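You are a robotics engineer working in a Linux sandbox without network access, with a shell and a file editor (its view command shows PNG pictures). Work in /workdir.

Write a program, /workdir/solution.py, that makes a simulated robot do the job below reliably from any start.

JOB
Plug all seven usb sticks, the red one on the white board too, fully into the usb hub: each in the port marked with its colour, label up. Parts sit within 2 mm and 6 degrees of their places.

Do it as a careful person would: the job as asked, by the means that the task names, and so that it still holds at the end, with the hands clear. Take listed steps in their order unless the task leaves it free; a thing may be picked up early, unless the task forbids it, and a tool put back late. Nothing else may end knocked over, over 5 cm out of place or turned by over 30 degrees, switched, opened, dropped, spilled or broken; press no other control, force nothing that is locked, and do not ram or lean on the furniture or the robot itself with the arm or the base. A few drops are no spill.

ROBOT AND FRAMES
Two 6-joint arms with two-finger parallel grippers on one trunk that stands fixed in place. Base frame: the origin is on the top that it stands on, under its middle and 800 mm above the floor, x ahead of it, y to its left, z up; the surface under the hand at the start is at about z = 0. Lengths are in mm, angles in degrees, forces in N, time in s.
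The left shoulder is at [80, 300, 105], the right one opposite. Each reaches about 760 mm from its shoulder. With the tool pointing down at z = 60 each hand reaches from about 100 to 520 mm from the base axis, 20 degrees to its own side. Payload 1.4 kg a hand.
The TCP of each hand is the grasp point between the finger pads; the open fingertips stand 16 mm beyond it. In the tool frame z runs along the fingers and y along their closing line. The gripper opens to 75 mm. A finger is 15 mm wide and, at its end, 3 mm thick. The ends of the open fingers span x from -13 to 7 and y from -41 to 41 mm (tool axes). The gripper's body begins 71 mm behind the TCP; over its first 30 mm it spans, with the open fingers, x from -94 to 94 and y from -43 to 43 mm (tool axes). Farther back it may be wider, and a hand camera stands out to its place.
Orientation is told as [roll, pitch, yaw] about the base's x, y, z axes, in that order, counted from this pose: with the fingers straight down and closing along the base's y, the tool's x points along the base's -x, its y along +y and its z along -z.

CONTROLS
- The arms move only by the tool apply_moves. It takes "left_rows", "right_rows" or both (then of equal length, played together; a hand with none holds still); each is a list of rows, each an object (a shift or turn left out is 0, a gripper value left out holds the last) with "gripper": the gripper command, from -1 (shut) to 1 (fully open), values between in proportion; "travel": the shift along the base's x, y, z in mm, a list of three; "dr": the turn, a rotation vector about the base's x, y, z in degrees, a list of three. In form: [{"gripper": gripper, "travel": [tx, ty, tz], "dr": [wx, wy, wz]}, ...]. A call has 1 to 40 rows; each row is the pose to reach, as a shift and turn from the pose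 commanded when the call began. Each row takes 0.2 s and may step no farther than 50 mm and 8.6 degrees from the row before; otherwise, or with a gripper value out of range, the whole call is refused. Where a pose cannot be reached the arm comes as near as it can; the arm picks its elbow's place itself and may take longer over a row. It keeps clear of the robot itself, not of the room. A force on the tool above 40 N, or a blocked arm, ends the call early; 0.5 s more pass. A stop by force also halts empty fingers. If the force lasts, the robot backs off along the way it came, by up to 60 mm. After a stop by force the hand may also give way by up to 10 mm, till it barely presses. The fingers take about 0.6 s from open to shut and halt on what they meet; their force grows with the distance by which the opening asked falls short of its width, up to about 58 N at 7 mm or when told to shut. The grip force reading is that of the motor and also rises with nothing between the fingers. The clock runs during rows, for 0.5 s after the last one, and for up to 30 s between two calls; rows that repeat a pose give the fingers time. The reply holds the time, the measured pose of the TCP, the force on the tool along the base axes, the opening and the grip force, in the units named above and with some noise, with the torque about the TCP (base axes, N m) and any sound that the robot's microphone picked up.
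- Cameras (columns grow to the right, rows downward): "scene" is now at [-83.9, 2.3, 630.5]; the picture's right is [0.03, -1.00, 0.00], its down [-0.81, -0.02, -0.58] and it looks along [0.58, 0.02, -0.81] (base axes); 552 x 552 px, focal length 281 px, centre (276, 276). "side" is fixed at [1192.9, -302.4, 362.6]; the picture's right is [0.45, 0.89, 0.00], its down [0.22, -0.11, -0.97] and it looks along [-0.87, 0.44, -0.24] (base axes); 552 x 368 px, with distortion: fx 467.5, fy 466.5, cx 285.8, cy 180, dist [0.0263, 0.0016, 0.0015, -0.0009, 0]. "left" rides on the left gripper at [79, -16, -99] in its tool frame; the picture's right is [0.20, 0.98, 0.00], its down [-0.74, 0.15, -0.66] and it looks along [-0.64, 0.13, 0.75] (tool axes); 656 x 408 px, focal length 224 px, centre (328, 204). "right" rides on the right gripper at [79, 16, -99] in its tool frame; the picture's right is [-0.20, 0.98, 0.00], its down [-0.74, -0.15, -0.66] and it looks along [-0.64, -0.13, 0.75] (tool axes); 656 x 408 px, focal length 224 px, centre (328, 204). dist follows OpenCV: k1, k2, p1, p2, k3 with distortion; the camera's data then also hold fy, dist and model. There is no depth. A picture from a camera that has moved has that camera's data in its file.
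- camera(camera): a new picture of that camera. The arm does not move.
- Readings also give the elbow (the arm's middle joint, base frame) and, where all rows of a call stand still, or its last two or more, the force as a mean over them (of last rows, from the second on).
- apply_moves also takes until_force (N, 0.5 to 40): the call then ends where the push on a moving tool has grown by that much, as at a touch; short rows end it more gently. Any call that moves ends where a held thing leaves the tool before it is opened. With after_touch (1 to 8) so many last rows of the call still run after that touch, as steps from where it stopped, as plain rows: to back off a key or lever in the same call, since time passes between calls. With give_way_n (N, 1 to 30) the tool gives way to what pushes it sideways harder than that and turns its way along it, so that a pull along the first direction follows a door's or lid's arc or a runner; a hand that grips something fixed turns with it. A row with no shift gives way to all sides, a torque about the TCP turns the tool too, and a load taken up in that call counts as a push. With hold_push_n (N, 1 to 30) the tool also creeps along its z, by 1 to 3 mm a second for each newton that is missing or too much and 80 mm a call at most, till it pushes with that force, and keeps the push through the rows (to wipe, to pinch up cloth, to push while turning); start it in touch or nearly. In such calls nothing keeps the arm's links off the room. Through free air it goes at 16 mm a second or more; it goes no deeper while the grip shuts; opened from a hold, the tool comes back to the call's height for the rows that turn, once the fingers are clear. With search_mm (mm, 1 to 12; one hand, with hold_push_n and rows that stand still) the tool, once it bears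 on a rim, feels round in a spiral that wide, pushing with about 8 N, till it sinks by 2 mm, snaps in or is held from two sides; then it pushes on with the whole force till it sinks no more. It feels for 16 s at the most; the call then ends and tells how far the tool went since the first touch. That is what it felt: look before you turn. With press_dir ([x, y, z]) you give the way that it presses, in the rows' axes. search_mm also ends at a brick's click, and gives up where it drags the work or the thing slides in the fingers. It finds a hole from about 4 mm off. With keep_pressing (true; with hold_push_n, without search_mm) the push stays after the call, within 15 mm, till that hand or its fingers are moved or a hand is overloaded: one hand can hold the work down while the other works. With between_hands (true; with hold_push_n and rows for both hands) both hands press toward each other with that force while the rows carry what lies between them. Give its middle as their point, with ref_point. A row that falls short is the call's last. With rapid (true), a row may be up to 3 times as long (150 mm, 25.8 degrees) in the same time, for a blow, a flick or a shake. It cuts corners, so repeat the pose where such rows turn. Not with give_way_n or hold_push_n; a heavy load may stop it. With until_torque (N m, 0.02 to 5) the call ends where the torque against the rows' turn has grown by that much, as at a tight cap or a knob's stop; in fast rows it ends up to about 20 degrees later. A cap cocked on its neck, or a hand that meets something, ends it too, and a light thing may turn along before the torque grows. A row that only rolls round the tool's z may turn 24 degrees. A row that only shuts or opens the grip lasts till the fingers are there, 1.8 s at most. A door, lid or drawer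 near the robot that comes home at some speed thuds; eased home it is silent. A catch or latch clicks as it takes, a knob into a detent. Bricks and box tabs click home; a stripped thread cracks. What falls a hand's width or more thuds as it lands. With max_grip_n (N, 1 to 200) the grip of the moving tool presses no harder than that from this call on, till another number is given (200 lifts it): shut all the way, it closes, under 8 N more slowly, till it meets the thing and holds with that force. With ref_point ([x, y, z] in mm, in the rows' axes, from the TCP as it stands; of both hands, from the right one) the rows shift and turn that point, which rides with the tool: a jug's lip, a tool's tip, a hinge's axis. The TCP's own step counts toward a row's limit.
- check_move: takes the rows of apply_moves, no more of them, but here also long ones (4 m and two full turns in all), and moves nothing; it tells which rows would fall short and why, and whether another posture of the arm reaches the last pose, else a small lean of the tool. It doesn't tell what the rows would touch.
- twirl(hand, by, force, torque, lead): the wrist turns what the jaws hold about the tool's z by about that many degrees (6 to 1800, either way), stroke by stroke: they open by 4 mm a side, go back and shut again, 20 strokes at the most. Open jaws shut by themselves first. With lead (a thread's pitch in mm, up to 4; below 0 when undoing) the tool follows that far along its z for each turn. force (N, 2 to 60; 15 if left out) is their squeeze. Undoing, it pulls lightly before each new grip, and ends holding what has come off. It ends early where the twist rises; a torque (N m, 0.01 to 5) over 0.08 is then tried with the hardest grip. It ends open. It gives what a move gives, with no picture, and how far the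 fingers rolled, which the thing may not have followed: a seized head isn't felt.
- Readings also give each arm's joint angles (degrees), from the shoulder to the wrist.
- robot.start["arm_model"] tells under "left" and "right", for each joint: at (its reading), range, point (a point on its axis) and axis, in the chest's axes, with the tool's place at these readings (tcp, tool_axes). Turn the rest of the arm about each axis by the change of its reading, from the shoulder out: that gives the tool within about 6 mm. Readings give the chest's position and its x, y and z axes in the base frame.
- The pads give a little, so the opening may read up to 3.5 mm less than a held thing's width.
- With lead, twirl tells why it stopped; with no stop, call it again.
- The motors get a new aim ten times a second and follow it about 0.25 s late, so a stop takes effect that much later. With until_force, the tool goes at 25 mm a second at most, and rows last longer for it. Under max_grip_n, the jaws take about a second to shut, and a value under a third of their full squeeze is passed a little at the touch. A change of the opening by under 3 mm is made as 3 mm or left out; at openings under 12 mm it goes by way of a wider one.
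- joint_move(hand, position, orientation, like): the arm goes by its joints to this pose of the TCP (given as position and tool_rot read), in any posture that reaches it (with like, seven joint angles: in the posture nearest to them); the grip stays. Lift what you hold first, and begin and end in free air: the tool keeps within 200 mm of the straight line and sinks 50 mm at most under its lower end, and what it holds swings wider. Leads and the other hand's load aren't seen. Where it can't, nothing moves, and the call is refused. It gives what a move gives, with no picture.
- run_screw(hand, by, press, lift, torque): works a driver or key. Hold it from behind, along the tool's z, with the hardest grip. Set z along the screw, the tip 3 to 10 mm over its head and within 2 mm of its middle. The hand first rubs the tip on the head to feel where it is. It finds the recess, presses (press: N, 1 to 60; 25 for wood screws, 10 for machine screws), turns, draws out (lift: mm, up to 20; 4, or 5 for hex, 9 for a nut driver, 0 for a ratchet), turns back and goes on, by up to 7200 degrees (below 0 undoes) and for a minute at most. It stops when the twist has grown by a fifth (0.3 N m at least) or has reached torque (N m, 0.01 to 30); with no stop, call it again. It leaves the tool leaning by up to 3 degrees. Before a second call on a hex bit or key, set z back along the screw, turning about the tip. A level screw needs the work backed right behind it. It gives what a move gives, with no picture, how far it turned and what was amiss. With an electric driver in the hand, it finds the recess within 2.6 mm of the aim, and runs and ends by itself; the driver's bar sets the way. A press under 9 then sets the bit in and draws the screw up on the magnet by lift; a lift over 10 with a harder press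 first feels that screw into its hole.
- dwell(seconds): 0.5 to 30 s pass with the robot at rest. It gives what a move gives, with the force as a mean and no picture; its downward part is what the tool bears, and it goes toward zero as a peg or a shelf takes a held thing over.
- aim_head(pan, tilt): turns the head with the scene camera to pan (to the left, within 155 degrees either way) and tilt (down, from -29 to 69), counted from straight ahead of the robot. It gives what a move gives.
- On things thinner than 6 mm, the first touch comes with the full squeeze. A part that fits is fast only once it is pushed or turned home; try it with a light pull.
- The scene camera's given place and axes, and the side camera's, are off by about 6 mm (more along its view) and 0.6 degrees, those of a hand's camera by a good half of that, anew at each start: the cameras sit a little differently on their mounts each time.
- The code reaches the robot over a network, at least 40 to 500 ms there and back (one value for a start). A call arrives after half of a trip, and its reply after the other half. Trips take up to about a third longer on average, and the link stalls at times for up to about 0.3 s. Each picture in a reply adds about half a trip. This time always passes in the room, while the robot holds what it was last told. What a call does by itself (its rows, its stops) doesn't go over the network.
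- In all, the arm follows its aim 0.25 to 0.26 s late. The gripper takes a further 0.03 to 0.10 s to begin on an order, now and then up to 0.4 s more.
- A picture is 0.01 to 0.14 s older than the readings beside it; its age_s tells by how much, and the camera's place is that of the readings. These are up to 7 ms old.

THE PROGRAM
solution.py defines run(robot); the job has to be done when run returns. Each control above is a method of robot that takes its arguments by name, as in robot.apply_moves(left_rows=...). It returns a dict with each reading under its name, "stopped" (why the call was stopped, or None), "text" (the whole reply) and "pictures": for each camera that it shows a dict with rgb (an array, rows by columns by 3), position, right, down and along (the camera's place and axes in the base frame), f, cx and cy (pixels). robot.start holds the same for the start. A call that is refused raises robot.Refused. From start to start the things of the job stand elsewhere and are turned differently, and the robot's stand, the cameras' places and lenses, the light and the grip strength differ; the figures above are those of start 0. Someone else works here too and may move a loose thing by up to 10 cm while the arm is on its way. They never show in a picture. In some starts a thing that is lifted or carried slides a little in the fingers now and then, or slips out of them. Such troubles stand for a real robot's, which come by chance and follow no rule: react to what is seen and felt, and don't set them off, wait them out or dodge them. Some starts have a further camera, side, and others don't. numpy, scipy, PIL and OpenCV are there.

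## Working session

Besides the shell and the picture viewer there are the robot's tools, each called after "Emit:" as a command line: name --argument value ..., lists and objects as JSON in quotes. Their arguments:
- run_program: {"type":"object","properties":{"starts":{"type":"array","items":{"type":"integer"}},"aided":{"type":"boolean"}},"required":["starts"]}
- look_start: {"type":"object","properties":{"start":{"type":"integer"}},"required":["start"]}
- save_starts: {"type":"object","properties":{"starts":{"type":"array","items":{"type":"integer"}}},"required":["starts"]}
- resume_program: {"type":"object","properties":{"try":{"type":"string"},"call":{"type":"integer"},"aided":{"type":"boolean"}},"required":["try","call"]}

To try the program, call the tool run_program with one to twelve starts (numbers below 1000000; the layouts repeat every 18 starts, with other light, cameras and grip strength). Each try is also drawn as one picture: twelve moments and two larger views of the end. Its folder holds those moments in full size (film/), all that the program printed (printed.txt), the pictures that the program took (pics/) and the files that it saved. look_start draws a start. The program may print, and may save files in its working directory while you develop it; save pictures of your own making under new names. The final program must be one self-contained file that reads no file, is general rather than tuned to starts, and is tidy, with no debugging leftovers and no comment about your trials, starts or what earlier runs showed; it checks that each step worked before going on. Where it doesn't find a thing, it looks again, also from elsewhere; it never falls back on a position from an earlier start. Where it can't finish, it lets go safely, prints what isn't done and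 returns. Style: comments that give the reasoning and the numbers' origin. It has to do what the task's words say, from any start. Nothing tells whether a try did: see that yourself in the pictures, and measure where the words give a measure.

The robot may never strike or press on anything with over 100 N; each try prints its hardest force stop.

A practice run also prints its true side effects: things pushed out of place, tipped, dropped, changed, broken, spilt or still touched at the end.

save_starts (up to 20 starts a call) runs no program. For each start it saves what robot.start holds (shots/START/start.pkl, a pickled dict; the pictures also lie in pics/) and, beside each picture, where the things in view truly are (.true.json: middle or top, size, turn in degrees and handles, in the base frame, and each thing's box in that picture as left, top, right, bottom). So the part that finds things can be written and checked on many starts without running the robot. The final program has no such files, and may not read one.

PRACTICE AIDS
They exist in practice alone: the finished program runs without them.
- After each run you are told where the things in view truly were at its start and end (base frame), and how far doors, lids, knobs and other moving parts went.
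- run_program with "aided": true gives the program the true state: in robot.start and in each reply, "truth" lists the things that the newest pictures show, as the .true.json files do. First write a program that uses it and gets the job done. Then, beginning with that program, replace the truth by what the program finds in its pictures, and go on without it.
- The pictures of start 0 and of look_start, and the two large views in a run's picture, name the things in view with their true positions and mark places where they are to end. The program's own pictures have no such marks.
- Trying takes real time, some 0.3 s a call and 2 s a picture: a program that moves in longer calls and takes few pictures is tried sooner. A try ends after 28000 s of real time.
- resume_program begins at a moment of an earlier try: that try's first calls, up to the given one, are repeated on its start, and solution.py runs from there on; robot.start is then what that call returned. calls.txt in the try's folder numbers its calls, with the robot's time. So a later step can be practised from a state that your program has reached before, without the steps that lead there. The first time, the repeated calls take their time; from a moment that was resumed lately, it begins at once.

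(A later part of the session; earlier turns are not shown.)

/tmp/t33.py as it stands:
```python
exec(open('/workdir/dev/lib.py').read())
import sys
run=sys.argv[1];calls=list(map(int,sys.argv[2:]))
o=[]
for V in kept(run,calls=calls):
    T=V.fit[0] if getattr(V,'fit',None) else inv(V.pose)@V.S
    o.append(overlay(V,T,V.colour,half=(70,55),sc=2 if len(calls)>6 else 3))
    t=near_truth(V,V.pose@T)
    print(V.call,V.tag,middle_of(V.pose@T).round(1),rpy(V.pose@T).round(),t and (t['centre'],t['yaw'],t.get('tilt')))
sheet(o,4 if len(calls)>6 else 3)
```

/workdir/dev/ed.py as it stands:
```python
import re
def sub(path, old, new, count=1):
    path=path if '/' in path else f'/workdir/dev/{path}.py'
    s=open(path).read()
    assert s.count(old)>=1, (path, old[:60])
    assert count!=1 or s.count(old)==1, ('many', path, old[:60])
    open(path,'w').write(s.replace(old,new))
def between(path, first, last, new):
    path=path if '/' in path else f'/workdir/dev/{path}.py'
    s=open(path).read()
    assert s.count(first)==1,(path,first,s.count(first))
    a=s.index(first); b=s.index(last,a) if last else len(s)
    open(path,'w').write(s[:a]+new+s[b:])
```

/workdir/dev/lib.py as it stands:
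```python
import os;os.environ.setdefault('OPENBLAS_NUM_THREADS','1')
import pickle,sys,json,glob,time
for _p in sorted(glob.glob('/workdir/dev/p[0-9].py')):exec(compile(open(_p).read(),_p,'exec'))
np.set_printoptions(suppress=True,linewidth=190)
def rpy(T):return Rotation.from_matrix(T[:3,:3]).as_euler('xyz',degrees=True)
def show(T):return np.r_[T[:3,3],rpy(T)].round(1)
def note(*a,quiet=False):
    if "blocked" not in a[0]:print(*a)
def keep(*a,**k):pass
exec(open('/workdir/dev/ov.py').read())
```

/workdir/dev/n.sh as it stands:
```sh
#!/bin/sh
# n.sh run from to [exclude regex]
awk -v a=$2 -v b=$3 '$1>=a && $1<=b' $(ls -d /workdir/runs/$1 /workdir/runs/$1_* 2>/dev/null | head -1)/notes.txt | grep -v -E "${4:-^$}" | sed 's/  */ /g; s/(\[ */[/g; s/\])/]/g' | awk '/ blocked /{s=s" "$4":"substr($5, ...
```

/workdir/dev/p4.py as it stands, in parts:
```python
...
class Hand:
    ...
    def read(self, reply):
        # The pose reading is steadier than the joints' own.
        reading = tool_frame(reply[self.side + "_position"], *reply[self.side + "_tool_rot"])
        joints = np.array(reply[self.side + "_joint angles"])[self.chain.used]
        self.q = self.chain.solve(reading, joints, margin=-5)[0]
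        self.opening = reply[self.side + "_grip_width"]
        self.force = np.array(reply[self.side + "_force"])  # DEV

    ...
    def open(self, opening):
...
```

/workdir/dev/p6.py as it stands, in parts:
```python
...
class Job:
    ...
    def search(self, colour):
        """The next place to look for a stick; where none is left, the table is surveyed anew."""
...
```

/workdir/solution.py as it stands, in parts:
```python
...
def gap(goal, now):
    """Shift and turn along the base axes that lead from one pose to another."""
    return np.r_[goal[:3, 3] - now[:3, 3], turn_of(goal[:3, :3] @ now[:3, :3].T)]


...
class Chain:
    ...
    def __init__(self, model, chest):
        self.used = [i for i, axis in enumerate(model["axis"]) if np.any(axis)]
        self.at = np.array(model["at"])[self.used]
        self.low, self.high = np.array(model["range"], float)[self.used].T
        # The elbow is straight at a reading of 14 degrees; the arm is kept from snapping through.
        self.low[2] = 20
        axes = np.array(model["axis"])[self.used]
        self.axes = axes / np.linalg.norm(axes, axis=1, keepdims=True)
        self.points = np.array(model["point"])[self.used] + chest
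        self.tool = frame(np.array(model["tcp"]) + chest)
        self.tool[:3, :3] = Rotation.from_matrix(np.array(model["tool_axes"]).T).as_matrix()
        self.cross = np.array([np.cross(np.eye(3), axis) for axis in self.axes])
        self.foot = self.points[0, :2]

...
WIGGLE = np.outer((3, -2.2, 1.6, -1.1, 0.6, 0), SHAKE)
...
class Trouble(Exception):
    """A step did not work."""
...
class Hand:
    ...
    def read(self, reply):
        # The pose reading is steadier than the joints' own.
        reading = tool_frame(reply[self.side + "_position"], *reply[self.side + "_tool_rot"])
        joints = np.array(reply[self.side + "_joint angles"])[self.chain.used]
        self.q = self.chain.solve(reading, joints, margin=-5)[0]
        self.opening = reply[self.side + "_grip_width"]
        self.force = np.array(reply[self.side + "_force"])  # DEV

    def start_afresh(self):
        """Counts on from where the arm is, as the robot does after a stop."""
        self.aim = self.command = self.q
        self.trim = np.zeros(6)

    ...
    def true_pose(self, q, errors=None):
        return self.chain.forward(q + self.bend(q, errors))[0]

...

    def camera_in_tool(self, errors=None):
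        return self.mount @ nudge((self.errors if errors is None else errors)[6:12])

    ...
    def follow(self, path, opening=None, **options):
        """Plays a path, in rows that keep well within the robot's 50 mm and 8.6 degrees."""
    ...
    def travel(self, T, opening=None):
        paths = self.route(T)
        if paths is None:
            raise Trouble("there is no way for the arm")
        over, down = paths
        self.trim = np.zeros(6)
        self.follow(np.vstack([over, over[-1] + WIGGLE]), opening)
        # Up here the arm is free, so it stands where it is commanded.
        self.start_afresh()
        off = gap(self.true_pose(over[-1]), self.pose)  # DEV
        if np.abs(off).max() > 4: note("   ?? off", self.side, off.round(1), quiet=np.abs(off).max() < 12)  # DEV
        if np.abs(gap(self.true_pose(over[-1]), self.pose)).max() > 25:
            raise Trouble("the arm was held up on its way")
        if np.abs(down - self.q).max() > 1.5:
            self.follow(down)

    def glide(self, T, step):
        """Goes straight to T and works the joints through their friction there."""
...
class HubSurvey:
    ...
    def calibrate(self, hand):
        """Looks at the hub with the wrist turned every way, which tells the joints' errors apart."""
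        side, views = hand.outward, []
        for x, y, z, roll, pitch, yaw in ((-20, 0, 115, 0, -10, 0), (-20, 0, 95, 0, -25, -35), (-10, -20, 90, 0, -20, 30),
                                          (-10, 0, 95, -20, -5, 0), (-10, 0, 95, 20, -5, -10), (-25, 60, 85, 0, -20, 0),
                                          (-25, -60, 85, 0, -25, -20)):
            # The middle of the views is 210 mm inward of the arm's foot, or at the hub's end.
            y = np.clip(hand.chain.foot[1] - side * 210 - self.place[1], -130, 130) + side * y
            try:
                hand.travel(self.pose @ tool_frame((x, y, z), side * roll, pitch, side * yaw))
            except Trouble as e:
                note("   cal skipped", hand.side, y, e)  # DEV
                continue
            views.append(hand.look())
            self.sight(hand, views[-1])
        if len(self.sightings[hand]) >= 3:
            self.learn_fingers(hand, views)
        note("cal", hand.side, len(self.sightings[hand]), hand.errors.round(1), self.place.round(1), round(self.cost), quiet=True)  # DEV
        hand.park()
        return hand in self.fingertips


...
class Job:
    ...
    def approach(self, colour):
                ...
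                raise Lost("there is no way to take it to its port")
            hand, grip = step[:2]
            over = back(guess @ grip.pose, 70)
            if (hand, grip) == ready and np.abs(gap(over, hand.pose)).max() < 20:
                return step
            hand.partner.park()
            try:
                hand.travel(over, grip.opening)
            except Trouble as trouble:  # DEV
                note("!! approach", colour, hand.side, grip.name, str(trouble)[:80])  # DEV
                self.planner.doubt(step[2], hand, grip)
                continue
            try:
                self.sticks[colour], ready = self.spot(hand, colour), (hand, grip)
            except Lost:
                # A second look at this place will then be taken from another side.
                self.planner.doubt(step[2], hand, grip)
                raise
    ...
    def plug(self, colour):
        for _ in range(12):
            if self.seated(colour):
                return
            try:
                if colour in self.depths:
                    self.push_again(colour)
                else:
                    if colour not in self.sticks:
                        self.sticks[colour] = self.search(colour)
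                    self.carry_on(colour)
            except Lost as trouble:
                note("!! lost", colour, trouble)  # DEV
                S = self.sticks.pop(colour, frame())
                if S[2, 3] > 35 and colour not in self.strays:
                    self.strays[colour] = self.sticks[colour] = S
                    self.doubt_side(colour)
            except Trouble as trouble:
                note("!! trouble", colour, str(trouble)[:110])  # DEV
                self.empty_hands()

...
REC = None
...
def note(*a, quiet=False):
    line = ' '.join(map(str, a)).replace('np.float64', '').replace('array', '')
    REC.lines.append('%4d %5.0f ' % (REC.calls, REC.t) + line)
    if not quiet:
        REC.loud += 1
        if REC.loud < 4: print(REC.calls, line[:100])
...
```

```bash
cd /workdir; cat /tmp/t34.py; W=190 dev/n.sh 031_start304 244 300 'hub |leads' | head -40
```

```text
import pickle,sys,numpy as np
np.set_printoptions(suppress=True,linewidth=190)
run,side,a,b=sys.argv[1],sys.argv[2],int(sys.argv[3]),int(sys.argv[4])
L=pickle.load(open(f'/workdir/runs/{run}/log.pkl','rb'))
for n,k,o in L[1:]:
    if a<=o['call']<=b:
        if n=='apply_moves':
            r=k.get(side+'_rows')
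            if r:print(o['call'],len(r),'g',r[0].get('gripper'),k.get('max_grip_n'),'to',np.round(r[-1]['travel'],1),'| pos',o[side+'_position'],o[side+'_tool_rot'],'F',o[side+'_force'],'w',o[side+'_grip_width'],o[side+'_grasp_force'],(o['stopped'] or '')[:30],'REACH' if 'out of reach' in o['text'] else '')
        elif n=='check_move' and len(sys.argv)>5 and 'short' in o['text']:print('  chk',o['text'][:int(sys.argv[5])])
 245 676 load black 0.68 None ((0.52), [-0.4, -0.4, -1.1, 0. , 2.3, -0.8])
 245 676 touch black [-0.4 4. -0.5] [-0. 3.7 -1.4 0. 3.6 -0.8] grip [-0.3 -0.3 -1.5 -0. 3. -0.8] [-2.2 0.2 -0.1]
 247 685 load black 0.42 None ((0.24), [0.8, 0.2, 2.1, 0. , -4.6, 0.6])
 247 685 swept black [ 3.8 -0.7 -2.7] [ 4.2 -0.3 0.3] [-1.4 1.3 -0.7]
 248 692 pushed black 18.0 [10.8 -0.1 -0.1] [-1.4 -2.3 -1. ]
 251 695 depth black 0.86 9 ((0.25), [12.1, 0.1, 0.2, -0.9, 0.8, 1. ])
 251 695 black in 12.1 right
 252 703 plan [('left', (0, -8, 0), 'yellow')]
 255 711 !! lost yellow it is not where it seemed to be
 BLOCKED  ((11.0),:((7.0))right(0, ((11.0),:((7.0))right(0, ((11.0),:((7.0))right(180, ((11.0),:((7.0))right(180, ((11.0),:((7.0))right(180, ((11.0),:((7.0))right(0,
 256 719 plan [('right', (180, 6, 0), [-75.0, 0.0], ('left', (0, -8, 0), 'yellow')]
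 259 728 spot yellow 0.88 [ 161. -307. 4.] 111 ((0.01), (0.33), 'yellow', 0.69)
 259 728 yellow right (180, 6, 0) to 24
 259 728 dropped rows [3 4 5 6 7 8] of 9
 260 730 dropped rows [0 1 2 3 4 5] of 6
 260 730 dropped rows [0 1 2 3 4 5] of 6
 260 730 !! yellow right (180, 6, 0) 24 the hand does not get to its place
 BLOCKED  ((11.0),:((7.0))right(0, ((11.0),:((7.0))right(0, ((11.0),:((7.0))right(180, ((11.0),:((7.0))right(180, ((11.0),:((7.0))right(180, ((11.0),:((7.0))right(0,
 262 733 plan [('right', (180, 6, 0), [-75.0, 0.0], ('left', (0, -8, 0), 'yellow')]
 265 742 spot yellow 0.87 [ 161. -307. 5.] 111 ((0.04), (0.33), 'yellow', 0.69)
 265 742 yellow right (180, 6, 0) to 24
 265 742 dropped rows [2 3 4 5 6 7] of 8
 266 744 dropped rows [0 1 2 3 4 5] of 6
 266 744 dropped rows [0 1 2 3 4 5] of 6
 266 744 !! yellow right (180, 6, 0) 24 the hand does not get to its place
 BLOCKED  ((11.0),:((7.0))right(180,
 268 747 plan [('right', (180, 18, 0), [-75.0, 0.0], ('left', (0, -8, 0), 'yellow')]
 271 755 spot yellow 0.88 [ 160. -307. 6.] 111 ((0.09), (0.3), 'yellow', 0.7)
 271 755 yellow right (180, 18, 0) to 24
 274 761 inspect yellow 0.7 ((0.3), [0.4, -1.1, -0.4, -0.1, 0.1, -0.1])
 275 764 ground 5 2.2 z 5.3 [ 1.6 -5.7 8.6]
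 280 772 grasp [-0.7 -0.4 -0.7 0.1 -0.2 0. ] 18.6 [-0.6 -1.1 -0.2]
 289 796 load yellow 0.57 None ((0.43), [-1.1, -0.3, 0.6, 0. , -1.4, -0.3])
 290 799 set [-0.9 -0.9 -3. -0.4 0.7 0.3] [-0.5 1.2 1.5]
 292 802 plan [('left', (0, -8, 0), 'yellow')]
 296 820 inspect yellow 0.65 ((0.31), [0.2, -1. , -0.2, 0. , 0.6, 0.1])
 296 820 yellow left (0, -8, 0) to yellow
 298 822 inspect yellow 0.71 ((0.44), [-0.1, 0.3, -0.3, -0.1, 1. , 0.2])
```

```bash
cd /workdir; python3 /tmp/t34.py 031_start303 left 62 79 | cut -c1-175; python3 - <<'E'
import pickle
L=pickle.load(open('/workdir/runs/031_start303/log.pkl','rb'))
for n,k,o in L[1:]:
    if n=='apply_moves' and o['call']==69: print(o['text'][:500]); print([r['travel'] for r in k['left_rows']][:3])
    if n=='apply_moves' and o['call'] in (243,244,245,247,248,249,252,255,258,270,273): print(o['call'],len(k.get('left_rows',[])),o['left_joint angles'],o['left_force'],o['left_position'],[l[:100] for l in o['text'].split('\n') if 'reach' in l or 'lean' in l])
print(L[0][2]['arm_model']['left']['range'])
E
python3 /tmp/t33.py 031_start303 63 67 74 78
```

```text
62 23 g 1.0 None to [225.8 -11.9 -28.1] | pos [611.2, 387.1, 103.3] [0.5, -31.6, -2.7] F [-1.0, 0.0, -1.1] w 74.7 0.1  
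64 9 g None None to [ 26.9   3.3 -45.1] | pos [638.9, 391.4, 59.5] [1.0, -31.8, -4.2] F [-1.6, -0.7, 0.1] w 74.7 0.1  
65 6 g None None to [ 1.1 -0.4  3.4] | pos [639.9, 389.1, 64.3] [0.9, -32.7, -4.6] F [-2.3, 0.2, -2.7] w 74.7 0.1  
66 6 g None None to [-0.8  1.  -3.4] | pos [638.5, 392.1, 58.0] [1.0, -31.8, -4.2] F [7.1, 1.7, 0.9] w 74.7 0.0  
68 6 g None None to [8.2 0.6 3.8] | pos [645.1, 392.7, 64.2] [1.3, -32.9, -4.5] F [-7.0, -2.7, -1.5] w 74.7 0.1  
69 6 g None None to [ 0.1 -0.5 -4.1] | pos [633.7, 388.7, 38.4] [0.3, -28.6, -4.2] F [6.6, 1.2, 0.6] w 74.7 0.0 stopped in row 2 (left hand):  
70 1 g 0.8666666666666667 None to [0. 0. 0.] | pos [632.4, 389.3, 41.1] [0.1, -28.5, -4.0] F [2.5, -0.6, 0.2] w 69.9 0.0  
71 5 g None None to [-10.4   1.   21.4] | pos [622.3, 388.3, 55.8] [-0.1, -27.8, -3.8] F [3.9, 1.1, 0.4] w 69.9 0.0  
72 30 g 1.0 None to [-9.5  5.  48. ] | pos [614.1, 393.3, 112.4] [1.0, -40.0, -4.8] F [1.6, -0.5, 0.6] w 74.7 0.1  
73 2 g None None to [  0.    1.4 -18.2] | pos [613.3, 393.9, 91.9] [0.8, -39.4, -4.6] F [2.0, 0.6, 0.7] w 74.7 0.1  
75 8 g None None to [ 18.1  -2.9 -37.4] | pos [631.9, 391.6, 54.7] [0.8, -39.7, -4.1] F [-1.1, -1.7, 0.6] w 74.7 0.2  
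76 6 g None None to [0.2 0.1 1.5] | pos [630.7, 391.2, 52.9] [0.7, -39.5, -4.2] F [-2.6, -1.2, -0.9] w 74.7 0.2  
77 6 g None None to [1.  0.4 2.8] | pos [632.1, 392.6, 54.2] [0.7, -39.8, -4.0] F [-6.3, -0.7, -1.1] w 74.7 0.2  
79 10 g None None to [ 14.8  -1.4 -22. ] | pos [648.4, 391.4, 38.4] [1.4, -40.5, -4.9] F [-1.5, 0.2, -0.3] w 74.7 0.1  
t: 261.3
left_position: [633.7, 388.7, 38.4]
left_tool_rot: [0.3, -28.6, -4.2]
left_force: [6.6, 1.2, 0.6]
left_moment: [0.01, 0.03, 0.01]
left_grip_width: 74.7
left_grasp_force: 0.0
left_joint angles: [-9.6, 65.6, 0.0, 25.2, 61.3, 83.8, -12.2]
left_elbow: [316.8, 344.0, 213.9]
right_position: [346.1, -417.1, 131.5]
right_tool_rot: [-0.3, -1.3, -28.4]
right_force: [-0.5, 0.3, -1.3]
right_moment: [0.04, 0.01, -0.01]
right_grip_width: 20.0
right_grasp_force: 0.1
right_joint angles: [-22.8, 16.7, 0
[[-2.37005920768172, -4.975434494542242, -9.828828112198721], [1.9094234192008344, 2.7702021813489637, 0.16965923479631329], [-1.178049430081387, -2.899839344185807, -7.162165346878794]]
243 23 [29.9, 17.6, 0.0, 85.8, 68.6, 89.6, -57.9] [-0.4, 1.3, -0.1] [392.1, 151.0, 116.7] []
244 20 [31.9, 58.4, 0.0, 25.0, 79.4, 64.3, -64.0] [-1.6, 0.6, -1.3] [494.5, -13.1, 95.0] []
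245 2 [31.8, 55.5, 0.0, 30.8, 81.2, 64.0, -64.1] [6.1, -3.5, 0.9] [475.2, -0.8, 90.5] []
247 9 [34.0, 50.6, 0.0, 50.6, 63.8, 65.0, -59.6] [-0.8, 0.7, -0.5] [468.7, -18.8, 45.4] []
248 6 [34.0, 51.1, 0.0, 50.0, 63.3, 65.2, -59.8] [-0.7, 1.3, -0.6] [472.1, -20.8, 45.1] []
249 6 [33.9, 51.3, 0.0, 49.7, 63.4, 65.0, -59.5] [7.5, -4.7, 1.0] [472.5, -20.6, 43.9] []
252 33 [36.1, 57.8, 0.0, 22.8, 79.8, 74.3, -58.4] [0.2, -1.4, -1.5] [487.1, -22.9, 107.1] []
255 33 [32.5, 57.3, 0.0, 24.4, 79.9, 65.0, -63.0] [-3.1, 1.5, -1.7] [491.1, -15.4, 107.4] []
258 33 [36.3, 56.0, 0.0, 27.1, 81.6, 73.8, -57.7] [-2.3, 2.1, -2.4] [470.1, -14.4, 100.5] []
270 34 [32.7, 58.9, 0.0, 20.5, 78.5, 65.1, -62.2] [-5.0, 2.3, -2.6] [501.9, -25.1, 114.6] []
273 29 [28.3, 46.7, 0.0, 47.6, 78.7, 57.1, -65.9] [-6.0, 2.2, -1.9] [448.3, 26.0, 91.3] []
[[-148.0, 173.0], [-88.0, 118.0], [0.0, 0.0], [2.0, 175.0], [-88.0, 88.0], [2.0, 178.0], [-118.0, 118.0]]
63 spot [630.6 413.2  17. ] [ 0.  0. 90.] ([649.0, 385.0, 17.0], -93.0, 0)
67 inspect [635.5 418.1  12.3] [ 1. -1. 89.] ([649.0, 385.0, 17.0], -93.0, 0)
74 spot [641.5 418.8   8.8] [ 0.  0. 89.] ([649.0, 385.0, 17.0], -93.0, 0)
78 inspect [631.9 417.7   8.1] [ 1. -0. 89.] ([649.0, 385.0, 17.0], -93.0, 0)
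```

View /tmp/m.png

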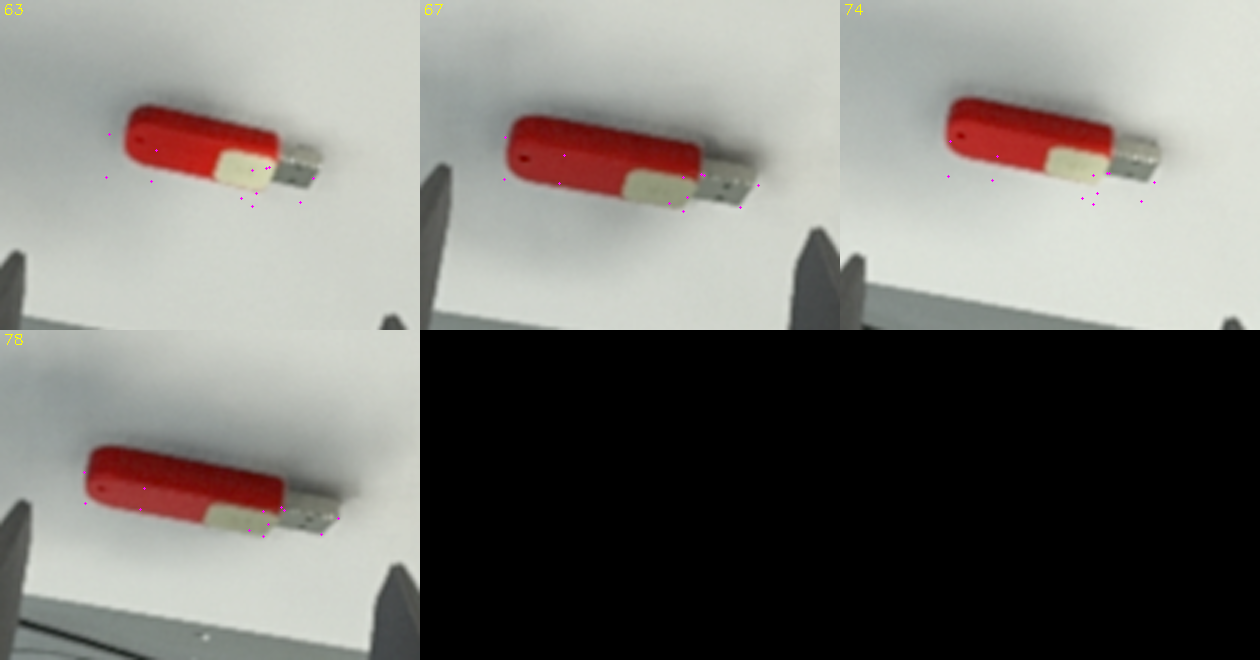

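```bash
cd /workdir; cat > /tmp/t51.py <<'E'
import pickle,glob,re,numpy as np
rows=[];trav=[]
for d in sorted(glob.glob('/workdir/runs/0[23][0-9]_*')):
    if int(d.split('/')[-1][:3]) not in (24,26,28,29,30,31): continue
    try:L=pickle.load(open(d+'/log.pkl','rb'))
    except Exception: continue
    C={o['call']:(k,o) for n,k,o in L[1:] if n=='apply_moves'}
    off={}
    for l in open(d+'/notes.txt'):
        m=re.match(r'\s*(\d+).*\?\? off (\w+) \[(.*)\]',l)
        if m: off[int(m[1])]=np.linalg.norm(np.array(m[3].split(),float)[:3])
    for c,(k,o) in C.items():
        s='left' if 'left_rows' in k else 'right'
        r=k[s+'_rows'];q=o[s+'_joint angles']
        if o['stopped'] and 'force' in o['stopped']: print('STOP',d[-12:],c,s,q,o[s+'_position'])
        if len(r)>12 and o[s+'_position'][2]>70: trav.append((q[3],off.get(c,0),d[-12:],c,q[1]))
e=np.array([t[0] for t in trav]);m=np.array([t[1] for t in trav])
for a,b in((0,22),(22,26),(26,30),(30,35),(35,40),(40,50),(50,60),(60,80),(80,180)):
    s=(e>=a)&(e<b);print(a,b,s.sum(),'>4',(m[s]>4).sum(),'>8',(m[s]>8).sum(),'>12',(m[s]>12).sum())
print([(t[0],round(t[1]),t[2],t[3]) for t in trav if t[1]>8])
E
python3 /tmp/t51.py
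```

```text
STOP 024_start128 111 left [45.4, -31.7, 0.0, 158.3, 11.4, 83.0, 91.2] [204.5, 62.4, 58.7]
STOP 031_start303 69 left [-9.6, 65.6, 0.0, 25.2, 61.3, 83.8, -12.2] [633.7, 388.7, 38.4]
0 22 8 >4 1 >8 1 >12 1
22 26 17 >4 8 >8 6 >12 3
26 30 10 >4 2 >8 1 >12 1
30 35 18 >4 1 >8 1 >12 0
35 40 35 >4 3 >8 1 >12 1
40 50 105 >4 4 >8 2 >12 2
50 60 350 >4 3 >8 1 >12 0
60 80 296 >4 1 >8 1 >12 1
80 180 3990 >4 6 >8 4 >12 2
[(132.6, 10, '024_start128', 319), (85.2, 21, '026_start140', 110), (24.7, 14, '026_start141', 281), (43.8, 17, '026_start141', 292), (82.6, 8, '026_start157', 253), (22.9, 18, '028_start149', 64), (108.0, 18, '028_start149', 78), (70.1, 30, '028_start149', 496), (26.3, 18, '028_start149', 498), (31.5, 8, '028_start149', 506), (25.1, 11, '028_start149', 509), (36.4, 14, '029_start168', 134), (25.0, 15, '031_start303', 244), (22.8, 12, '031_start303', 252), (20.5, 19, '031_start303', 270), (47.6, 41, '031_start303', 273), (24.1, 9, '031_start312', 85), (52.5, 10, '031_start312', 88)]
```

```bash
cd /workdir; cat > /tmp/t52.py <<'E'
import pickle,glob,re,numpy as np
out=[]
for d in sorted(glob.glob('/workdir/runs/0[23][0-9]_*')):
    if int(d.split('/')[-1][:3]) not in (24,26,29,31): continue
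    L=pickle.load(open(d+'/log.pkl','rb'));N=open(d+'/notes.txt').read().split('\n')
    for n,k,o in L[1:]:
        if n=='apply_moves' and k.get('max_grip_n')==5:
            s='left' if 'left_rows' in k else 'right';q=o[s+'_joint angles']
            if q[3]<48:
                g=[l for l in N if re.search(r'(left|right) \(.*\) to',l) and int(l.split()[0])<=o['call']][-1]
                out.append((q[3],d[-3:],int(d[-3:])%18,np.round(o[s+'_position']).tolist(),g[10:50]))
for o in sorted(out):print(*o)
E
python3 /tmp/t52.py; cat /tmp/t49.py | head -30
```

```text
25.0 135 9 [177.0, -217.0, 32.0]  blue left (0, -18, 0) to blue
32.7 300 12 [596.0, 368.0, 33.0]  red left (-90, -18, 0) to 24
36.0 134 8 [698.0, 342.0, 38.0]  red left (-90, -42, 0) to 121
36.3 304 16 [369.0, -101.0, 25.0]  green left (0, -8, 0) to green
37.3 142 16 [369.0, -98.0, 24.0]  green left (0, -8, 0) to green
37.3 317 11 [571.0, 282.0, 29.0]  red left (0, 18, 0) to 136
37.9 137 11 [571.0, 283.0, 30.0]  red left (0, 18, 0) to 135
39.6 136 10 [681.0, 309.0, 34.0]  red left (-90, -36, 0) to 24
40.1 173 11 [569.0, 283.0, 28.0]  red left (0, 18, 0) to 139
40.2 139 13 [552.0, 356.0, 33.0]  red left (0, -8, 0) to 135
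40.2 200 2 [620.0, 392.0, 28.0]  red left (-90, -28, 0) to 122
40.4 146 2 [620.0, 393.0, 28.0]  red left (-90, -28, 0) to 122
41.1 182 2 [620.0, 392.0, 28.0]  red left (-90, -28, 0) to 122
41.4 157 13 [551.0, 358.0, 33.0]  red left (0, -8, 0) to 135
41.7 128 2 [619.0, 393.0, 28.0]  red left (-90, -28, 0) to 125
41.9 140 14 [436.0, -13.0, 21.0]  yellow left (180, -8, 0) to 1
42.1 315 9 [673.0, 262.0, 30.0]  red left (-90, -36, 0) to 48
42.4 301 13 [549.0, 357.0, 29.0]  red left (0, -8, 0) to 130
42.4 316 10 [674.0, 308.0, 37.0]  red left (-90, -36, 0) to 24
42.7 175 13 [550.0, 358.0, 30.0]  red left (0, -8, 0) to 135
42.8 176 14 [434.0, -13.0, 19.0]  yellow left (180, -8, 0) to 1
43.0 302 14 [433.0, -13.0, 20.0]  yellow left (180, -8, 0) to 1
43.9 194 14 [433.0, -11.0, 19.0]  yellow left (180, -8, 0) to 1
44.4 135 9 [670.0, 261.0, 31.0]  red left (-90, -36, 0) to 48
45.3 140 14 [193.0, -168.0, 26.0]  white left (0, -8, 0) to 121
45.9 302 14 [193.0, -168.0, 26.0]  white left (0, -8, 0) to 121
46.0 176 14 [191.0, -167.0, 25.0]  white left (0, -8, 0) to 121
46.4 194 14 [193.0, -167.0, 25.0]  white left (0, -8, 0) to 121
47.2 303 15 [480.0, -42.0, 25.0]  yellow left (0, -28, 0) to yellow
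exec(open('/tmp/t5.py').read().split("if __name__")[0])
for s,cases in ((2,[((104,255,4),155,0),((150,318,4),0,0),((156,346,4),60,0),((291,48,4),100,0),((57,53,4),30,0),((228,139,ON_HUB),20,1)]),(13,[((148,86,4),-77,1)])):
    st=pickle.load(open(f'/workdir/shots/{s}/start.pkl','rb'));rb=Fake(st);hands=[Hand(rb,x) for x in('left','right')]
    p=st['pictures']['scene'];hub=HubSurvey(hands,*find_hub(View(p,camera_pose(p))))
    P=Planner(hub);P.in_reach=fake_reach
    for m,yaw,e in cases:
        S=stick_at(m,yaw);t0=time.time();print(m,yaw,'stand'*e)
        if not e:P.plan(S,'green',[]) or print(' no plan')
        P.plan_drag(S,[],None,S[:3,1] if e else None) or print(' no drag');print('  ',round(time.time()-t0,1))
```

```bash
cd /workdir; cat > /tmp/e.py <<'E'
exec(open('/workdir/dev/ed.py').read())
sub('p1','''        # The elbow is straight at a reading of 14 degrees; the arm is kept from snapping through.
        self.low[2] = 20
''','''        # The elbow is straight at a reading of 14 degrees. Near there a millimetre of reach is several
        # degrees of it and the arm swings, so the last 15 degrees, worth 5 mm, are left unused.
        self.low[2] = 29
''')
sub('p4','margin=-5)[0]','margin=-15)[0]')
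between('p4','''        self.follow(np.vstack([over, over[-1] + WIGGLE]), opening)
''','''        if np.abs(down - self.q).max() > 1.5:''','''        self.follow(np.vstack([over, over[-1] + WIGGLE]), opening)
        if self.distance_to(over[-1]) > 4:
            note("   ?? off", self.side, gap(self.true_pose(over[-1]), self.pose).round(1), quiet=True)  # DEV
            # It may still be swinging.
            self.follow(np.vstack([[over[-1]] * 4, over[-1] + WIGGLE]))
            if self.distance_to(over[-1]) > 4: note("   ?? still off", self.side, gap(self.true_pose(over[-1]), self.pose).round(1), quiet=self.distance_to(over[-1]) < 12)  # DEV
        # Up here the arm is free, so it stands where it is commanded.
        self.start_afresh()
        if self.distance_to(over[-1]) > 25:
            raise Trouble("the arm was held up on its way")
''')
sub('p4','''    def camera_in_tool(self, errors=None):
''','''    def distance_to(self, q):
        """The largest shift (mm) or turn (degrees) between the tool and its pose at the readings q."""
        return np.abs(gap(self.true_pose(q), self.pose)).max()

    def camera_in_tool(self, errors=None):
''')
sub('p4','except Trouble as e:\n','except Trouble as e:  # DEV: except Trouble:\n')
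sub('p6','''            except Trouble as trouble:  # DEV
''','''            except Trouble as trouble:  # DEV: except Trouble:
''')
sub('p6','''            except Trouble as trouble:
                note("   !! push"''','''            except Trouble as trouble:  # DEV: except Trouble:
                note("   !! push"''')
sub('p6','''            except Lost as trouble:
                note("!! lost"''','''            except Lost as trouble:  # DEV: except Lost:
                note("!! lost"''')
sub('p6','''            except Trouble as trouble:
                note("!! trouble"''','''            except Trouble as trouble:  # DEV: except Trouble:
                note("!! trouble"''')
E
python3 /tmp/e.py; cat > dev/final.py <<'E'
# builds the tidy solution: python3 dev/final.py [target]
import glob,re,sys
out=[]
for p in sorted(glob.glob('/workdir/dev/p[0-9].py')):
    for l in open(p).read().split('\n')[:-1]:
        m=re.match(r'(\s*).*# DEV: (.*)',l)
        if m: out.append(m[1]+m[2])
        elif '# DEV' not in l: out.append(l)
s=re.sub(r'\n+(# -{20,} )',r'\n\n\n\1','\n'.join(out)+'\n')
assert not re.search(r'\b(note|keep|show|rpy)\(|REC|truth',s)
compile(s,'s','exec');open(sys.argv[1] if len(sys.argv)>1 else '/workdir/solution.py','w').write(s)
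print(len(out),'lines; longest',max(map(len,out)))
E
python3 dev/final.py /tmp/final.py; python3 -m pyflakes /tmp/final.py 2>&1 | head; awk 'length>120' /tmp/final.py | wc -l; dev/mk.sh; sed -n 110,311p dev/p2.py | head -5 >/dev/null
```

```text
2055 lines; longest 129
python3.13: No module named pyflakes
14
```

Emit:
run_program --starts '[306,307,308,309,310,320,321,325,326,335,337,338]' --aided true

```text
start 306: the program ran to its end; ended at 779 s after 502 calls; force stops 0; side effects: none; picture: runs/032_start306/film.png
truly, at the start (base frame, mm): usb stick middle [679.0, 355.0, 17.0], turned -89.0 degrees; usb stick middle [152.0, -21.0, 4.0], turned 114.0 degrees; usb stick middle [270.0, -193.0, 4.0], turned -62.0 degrees; usb stick middle [402.0, -118.0, 4.0], turned -106.0 degrees; usb stick middle [378.0, 230.0, 4.0], turned -72.0 degrees; usb stick middle [476.0, -218.0, 4.0], turned -71.0 degrees; usb stick middle [169.0, -187.0, 4.0], turned 125.0 degrees; crimp pin middle [404.0, 294.0, 3.0], turned -59.0 degrees; bench scale middle [425.0, -400.0, 9.0], turned -90.0 degrees; camera target plate middle [533.0, 275.0, 14.0], turned -91.0 degrees; bench scale tare button middle [339.0, -455.0, 19.0], slid to -0.0 (shut 0.0, open 2.0); copier power key middle [590.0, -366.0, 46.0], slid to -0.0 (shut 0.0, open 2.0); dowel pin middle [416.0, 91.0, 29.0], turned -90.0 degrees; dowel pin middle [364.0, 91.0, 29.0], turned -90.0 degrees; red test lead middle [395.0, 494.0, 3.0]; copier copy key middle [590.0, -410.0, 46.0], slid to -0.0 (shut 0.0, open 2.0)
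truly, at the end (base frame, mm): usb stick middle [243.0, 268.0, 23.0], turned -180.0 degrees; usb stick middle [243.0, 222.0, 23.0], turned 180.0 degrees; usb stick middle [243.0, 176.0, 23.0], turned -180.0 degrees; usb stick middle [243.0, 130.0, 23.0], turned 180.0 degrees; usb stick middle [243.0, 84.0, 23.0], turned 180.0 degrees; usb stick middle [243.0, 38.0, 23.0], turned 180.0 degrees; usb stick middle [243.0, -8.0, 23.0], turned -180.0 degrees; bench scale tare button middle [339.0, -455.0, 19.0], slid to -0.0 (shut 0.0, open 2.0); bench scale middle [425.0, -400.0, 9.0], turned -90.0 degrees; red test lead middle [395.0, 494.0, 3.0]; crimp pin middle [404.0, 294.0, 3.0], turned -59.0 degrees; steel parts dish middle [390.0, -590.0, 21.0], turned -90.0 degrees; copier copy key middle [590.0, -410.0, 46.0], slid to -0.0 (shut 0.0, open 2.0); copier power key middle [590.0, -366.0, 46.0], slid to -0.0 (shut 0.0, open 2.0); copier check key middle [590.0, -450.0, 46.0], slid to -0.0 (shut 0.0, open 2.0); camera target plate middle [533.0, 275.0, 14.0], turned -91.0 degrees
truly, parts that move: bench scale tare button slides from 0 (shut) to 2 (open) mm: -0 at the start, -0 to -0 on the way, -0 at the end; copier power key slides from 0 (shut) to 2 (open) mm: -0 at the start, -0 to -0 on the way, -0 at the end; copier copy key slides from 0 (shut) to 2 (open) mm: -0 at the start, -0 to -0 on the way, -0 at the end; copier check key slides from 0 (shut) to 2 (open) mm: -0 at the start, -0 to -0 on the way, -0 at the end; copier erase key slides from 0 (shut) to 2 (open) mm: -0 at the start, -0 to -0 on the way, -0 at the end; pendant reverse key slides from 0 (shut) to 2 (open) mm: -0 at the start, -0 to -0 on the way, -0 at the end; pendant stop key slides from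 0 (shut) to 2 (open) mm: -0 at the start, -0 to -0 on the way, -0 at the end; pendant run key slides from 0 (shut) to 2 (open) mm: -0 at the start, -0 to -0 on the way, -0 at the end
All seven sticks are plugged in.
{'wh': 12.1, 're': 11.9, 'gr': 12.5, 'or': 12.8, 'bl': 13.0, 'ye': 13.0}
real 1575 cpu 155 sim 779 loud 0

start 307: the program ran to its end; ended at 798 s after 559 calls; force stops 0; side effects: none; picture: runs/032_start307/film.png
truly, at the start (base frame, mm): usb stick middle [605.0, 405.0, 17.0], turned -91.0 degrees; usb stick middle [387.0, 324.0, 4.0], turned 91.0 degrees; usb stick middle [257.0, -89.0, 4.0], turned 80.0 degrees; usb stick middle [313.0, -28.0, 4.0], turned 69.0 degrees; usb stick middle [277.0, -186.0, 4.0], turned -177.0 degrees; usb stick middle [411.0, 19.0, 4.0], turned -180.0 degrees; usb stick middle [367.0, -160.0, 4.0], turned 84.0 degrees; camera target plate middle [456.0, 332.0, 14.0], turned -93.0 degrees; bench scale middle [375.0, -350.0, 9.0], turned -90.0 degrees; crimp pin middle [354.0, 344.0, 3.0], turned -59.0 degrees; copier power key middle [540.0, -316.0, 46.0], slid to -0.0 (shut 0.0, open 2.0); copier copy key middle [540.0, -360.0, 46.0], slid to -0.0 (shut 0.0, open 2.0); dowel pin middle [366.0, 141.0, 29.0], turned -90.0 degrees; bench scale tare button middle [289.0, -405.0, 19.0], slid to -0.0 (shut 0.0, open 2.0); copier check key middle [540.0, -400.0, 46.0], slid to -0.0 (shut 0.0, open 2.0); dowel pin middle [314.0, 141.0, 29.0], turned -90.0 degrees
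truly, at the end (base frame, mm): usb stick middle [193.0, 319.0, 23.0], turned 176.0 degrees; usb stick middle [193.0, 272.0, 23.0], turned 180.0 degrees; usb stick middle [193.0, 226.0, 23.0], turned -180.0 degrees; usb stick middle [193.0, 180.0, 23.0], turned -180.0 degrees; usb stick middle [193.0, 134.0, 23.0], turned 180.0 degrees; usb stick middle [193.0, 88.0, 23.0], turned 180.0 degrees; usb stick middle [193.0, 42.0, 23.0], turned -180.0 degrees; bench scale middle [375.0, -350.0, 9.0], turned -90.0 degrees; bench scale tare button middle [289.0, -405.0, 19.0], slid to -0.0 (shut 0.0, open 2.0); crimp pin middle [354.0, 344.0, 3.0], turned -59.0 degrees; camera target plate middle [456.0, 332.0, 14.0], turned -93.0 degrees; copier check key middle [540.0, -400.0, 46.0], slid to -0.0 (shut 0.0, open 2.0); steel parts dish middle [340.0, -540.0, 21.0], turned -90.0 degrees; copier erase key middle [540.0, -440.0, 46.0], slid to -0.0 (shut 0.0, open 2.0); red test lead middle [345.0, 544.0, 3.0]; copier copy key middle [540.0, -360.0, 46.0], slid to -0.0 (shut 0.0, open 2.0)
truly, parts that move: copier power key slides from 0 (shut) to 2 (open) mm: -0 at the start, -0 to -0 on the way, -0 at the end; copier copy key slides from 0 (shut) to 2 (open) mm: -0 at the start, -0 to -0 on the way, -0 at the end; bench scale tare button slides from 0 (shut) to 2 (open) mm: -0 at the start, -0 to -0 on the way, -0 at the end; copier check key slides from 0 (shut) to 2 (open) mm: -0 at the start, -0 to -0 on the way, -0 at the end; copier erase key slides from 0 (shut) to 2 (open) mm: -0 at the start, -0 to -0 on the way, -0 at the end; pendant reverse key slides from 0 (shut) to 2 (open) mm: -0 at the start, -0 to -0 on the way, -0 at the end; pendant minus key slides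 from 0 (shut) to 2 (open) mm: -0 at the start, -0 to -0 on the way, -0 at the end
All seven sticks are plugged in.
{'re': 13.1, 'wh': 11.6, 'gr': 12.5, 'or': 12.3, 'bl': 12.5, 'ye': 11.9}
real 1627 cpu 163 sim 798 loud 0

start 308: the program ran to its end; ended at 883 s after 625 calls; force stops 0; side effects: none; picture: runs/032_start308/film.png
truly, at the start (base frame, mm): usb stick middle [621.0, 393.0, 17.0], turned -89.0 degrees; usb stick middle [317.0, 23.0, 4.0], turned -10.0 degrees; usb stick middle [81.0, -123.0, 4.0], turned 73.0 degrees; usb stick middle [159.0, -11.0, 4.0], turned 115.0 degrees; usb stick middle [137.0, -240.0, 4.0], turned 170.0 degrees; usb stick middle [420.0, -91.0, 4.0], turned 120.0 degrees; usb stick middle [424.0, 24.0, 4.0], turned -175.0 degrees; bench scale middle [375.0, -350.0, 9.0], turned -90.0 degrees; camera target plate middle [474.0, 314.0, 14.0], turned -91.0 degrees; crimp pin middle [354.0, 344.0, 3.0], turned -59.0 degrees; copier power key middle [540.0, -316.0, 46.0], slid to -0.0 (shut 0.0, open 2.0); copier copy key middle [540.0, -360.0, 46.0], slid to -0.0 (shut 0.0, open 2.0); dowel pin middle [366.0, 141.0, 29.0], turned -90.0 degrees; bench scale tare button middle [289.0, -405.0, 19.0], slid to -0.0 (shut 0.0, open 2.0); copier check key middle [540.0, -400.0, 46.0], slid to -0.0 (shut 0.0, open 2.0); dowel pin middle [314.0, 141.0, 29.0], turned -90.0 degrees
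truly, at the end (base frame, mm): usb stick middle [193.0, 318.0, 23.0], turned 179.0 degrees; usb stick middle [193.0, 272.0, 23.0], turned -180.0 degrees; usb stick middle [193.0, 226.0, 23.0], turned 180.0 degrees; usb stick middle [193.0, 180.0, 23.0], turned 180.0 degrees; usb stick middle [193.0, 134.0, 23.0], turned -180.0 degrees; usb stick middle [193.0, 88.0, 23.0], turned 180.0 degrees; usb stick middle [193.0, 42.0, 23.0], turned 180.0 degrees; bench scale middle [375.0, -350.0, 9.0], turned -90.0 degrees; bench scale tare button middle [289.0, -405.0, 19.0], slid to -0.0 (shut 0.0, open 2.0); crimp pin middle [354.0, 344.0, 3.0], turned -59.0 degrees; copier check key middle [540.0, -400.0, 46.0], slid to -0.0 (shut 0.0, open 2.0); red test lead middle [345.0, 544.0, 3.0]; copier copy key middle [540.0, -360.0, 46.0], slid to -0.0 (shut 0.0, open 2.0); copier erase key middle [540.0, -440.0, 46.0], slid to -0.0 (shut 0.0, open 2.0); steel parts dish middle [340.0, -540.0, 21.0], turned -90.0 degrees; camera target plate middle [474.0, 314.0, 14.0], turned -91.0 degrees
truly, parts that move: copier power key slides from 0 (shut) to 2 (open) mm: -0 at the start, -0 to -0 on the way, -0 at the end; copier copy key slides from 0 (shut) to 2 (open) mm: -0 at the start, -0 to -0 on the way, -0 at the end; bench scale tare button slides from 0 (shut) to 2 (open) mm: -0 at the start, -0 to -0 on the way, -0 at the end; copier check key slides from 0 (shut) to 2 (open) mm: -0 at the start, -0 to -0 on the way, -0 at the end; copier erase key slides from 0 (shut) to 2 (open) mm: -0 at the start, -0 to -0 on the way, -0 at the end; pendant reverse key slides from 0 (shut) to 2 (open) mm: -0 at the start, -0 to -0 on the way, -0 at the end; pendant minus key slides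 from 0 (shut) to 2 (open) mm: -0 at the start, -0 to -0 on the way, -0 at the end; pendant stop key slides from 0 (shut) to 2 (open) mm: -0 at the start, -0 to -0 on the way, -0 at the end
138 !! white right (180, -8, 0) 121 it is no longer under the hand
All seven sticks are plugged in.
{'or': 12.4, 're': 12.4, 'wh': 11.3, 'gr': 12.5, 'bl': 12.5, 'ye': 12.6}
real 1671 cpu 164 sim 883 loud 1

start 309: the program ran to its end; ended at 859 s after 587 calls; force stops 0; side effects: none; picture: runs/032_start309/film.png
truly, at the start (base frame, mm): usb stick middle [668.0, 342.0, 17.0], turned -96.0 degrees; usb stick middle [316.0, -120.0, 4.0], turned -136.0 degrees; usb stick middle [455.0, -117.0, 4.0], turned -48.0 degrees; usb stick middle [386.0, -219.0, 4.0], turned 21.0 degrees; usb stick middle [461.0, -26.0, 4.0], turned -71.0 degrees; usb stick middle [176.0, -145.0, 4.0], turned -39.0 degrees; usb stick middle [449.0, -251.0, 4.0], turned 74.0 degrees; crimp pin middle [404.0, 294.0, 3.0], turned -59.0 degrees; bench scale middle [425.0, -400.0, 9.0], turned -90.0 degrees; camera target plate middle [514.0, 281.0, 14.0], turned -98.0 degrees; bench scale tare button middle [339.0, -455.0, 19.0], slid to -0.0 (shut 0.0, open 2.0); copier power key middle [590.0, -366.0, 46.0], slid to -0.0 (shut 0.0, open 2.0); dowel pin middle [416.0, 91.0, 29.0], turned -90.0 degrees; dowel pin middle [364.0, 91.0, 29.0], turned -90.0 degrees; red test lead middle [395.0, 494.0, 3.0]; copier copy key middle [590.0, -410.0, 46.0], slid to -0.0 (shut 0.0, open 2.0)
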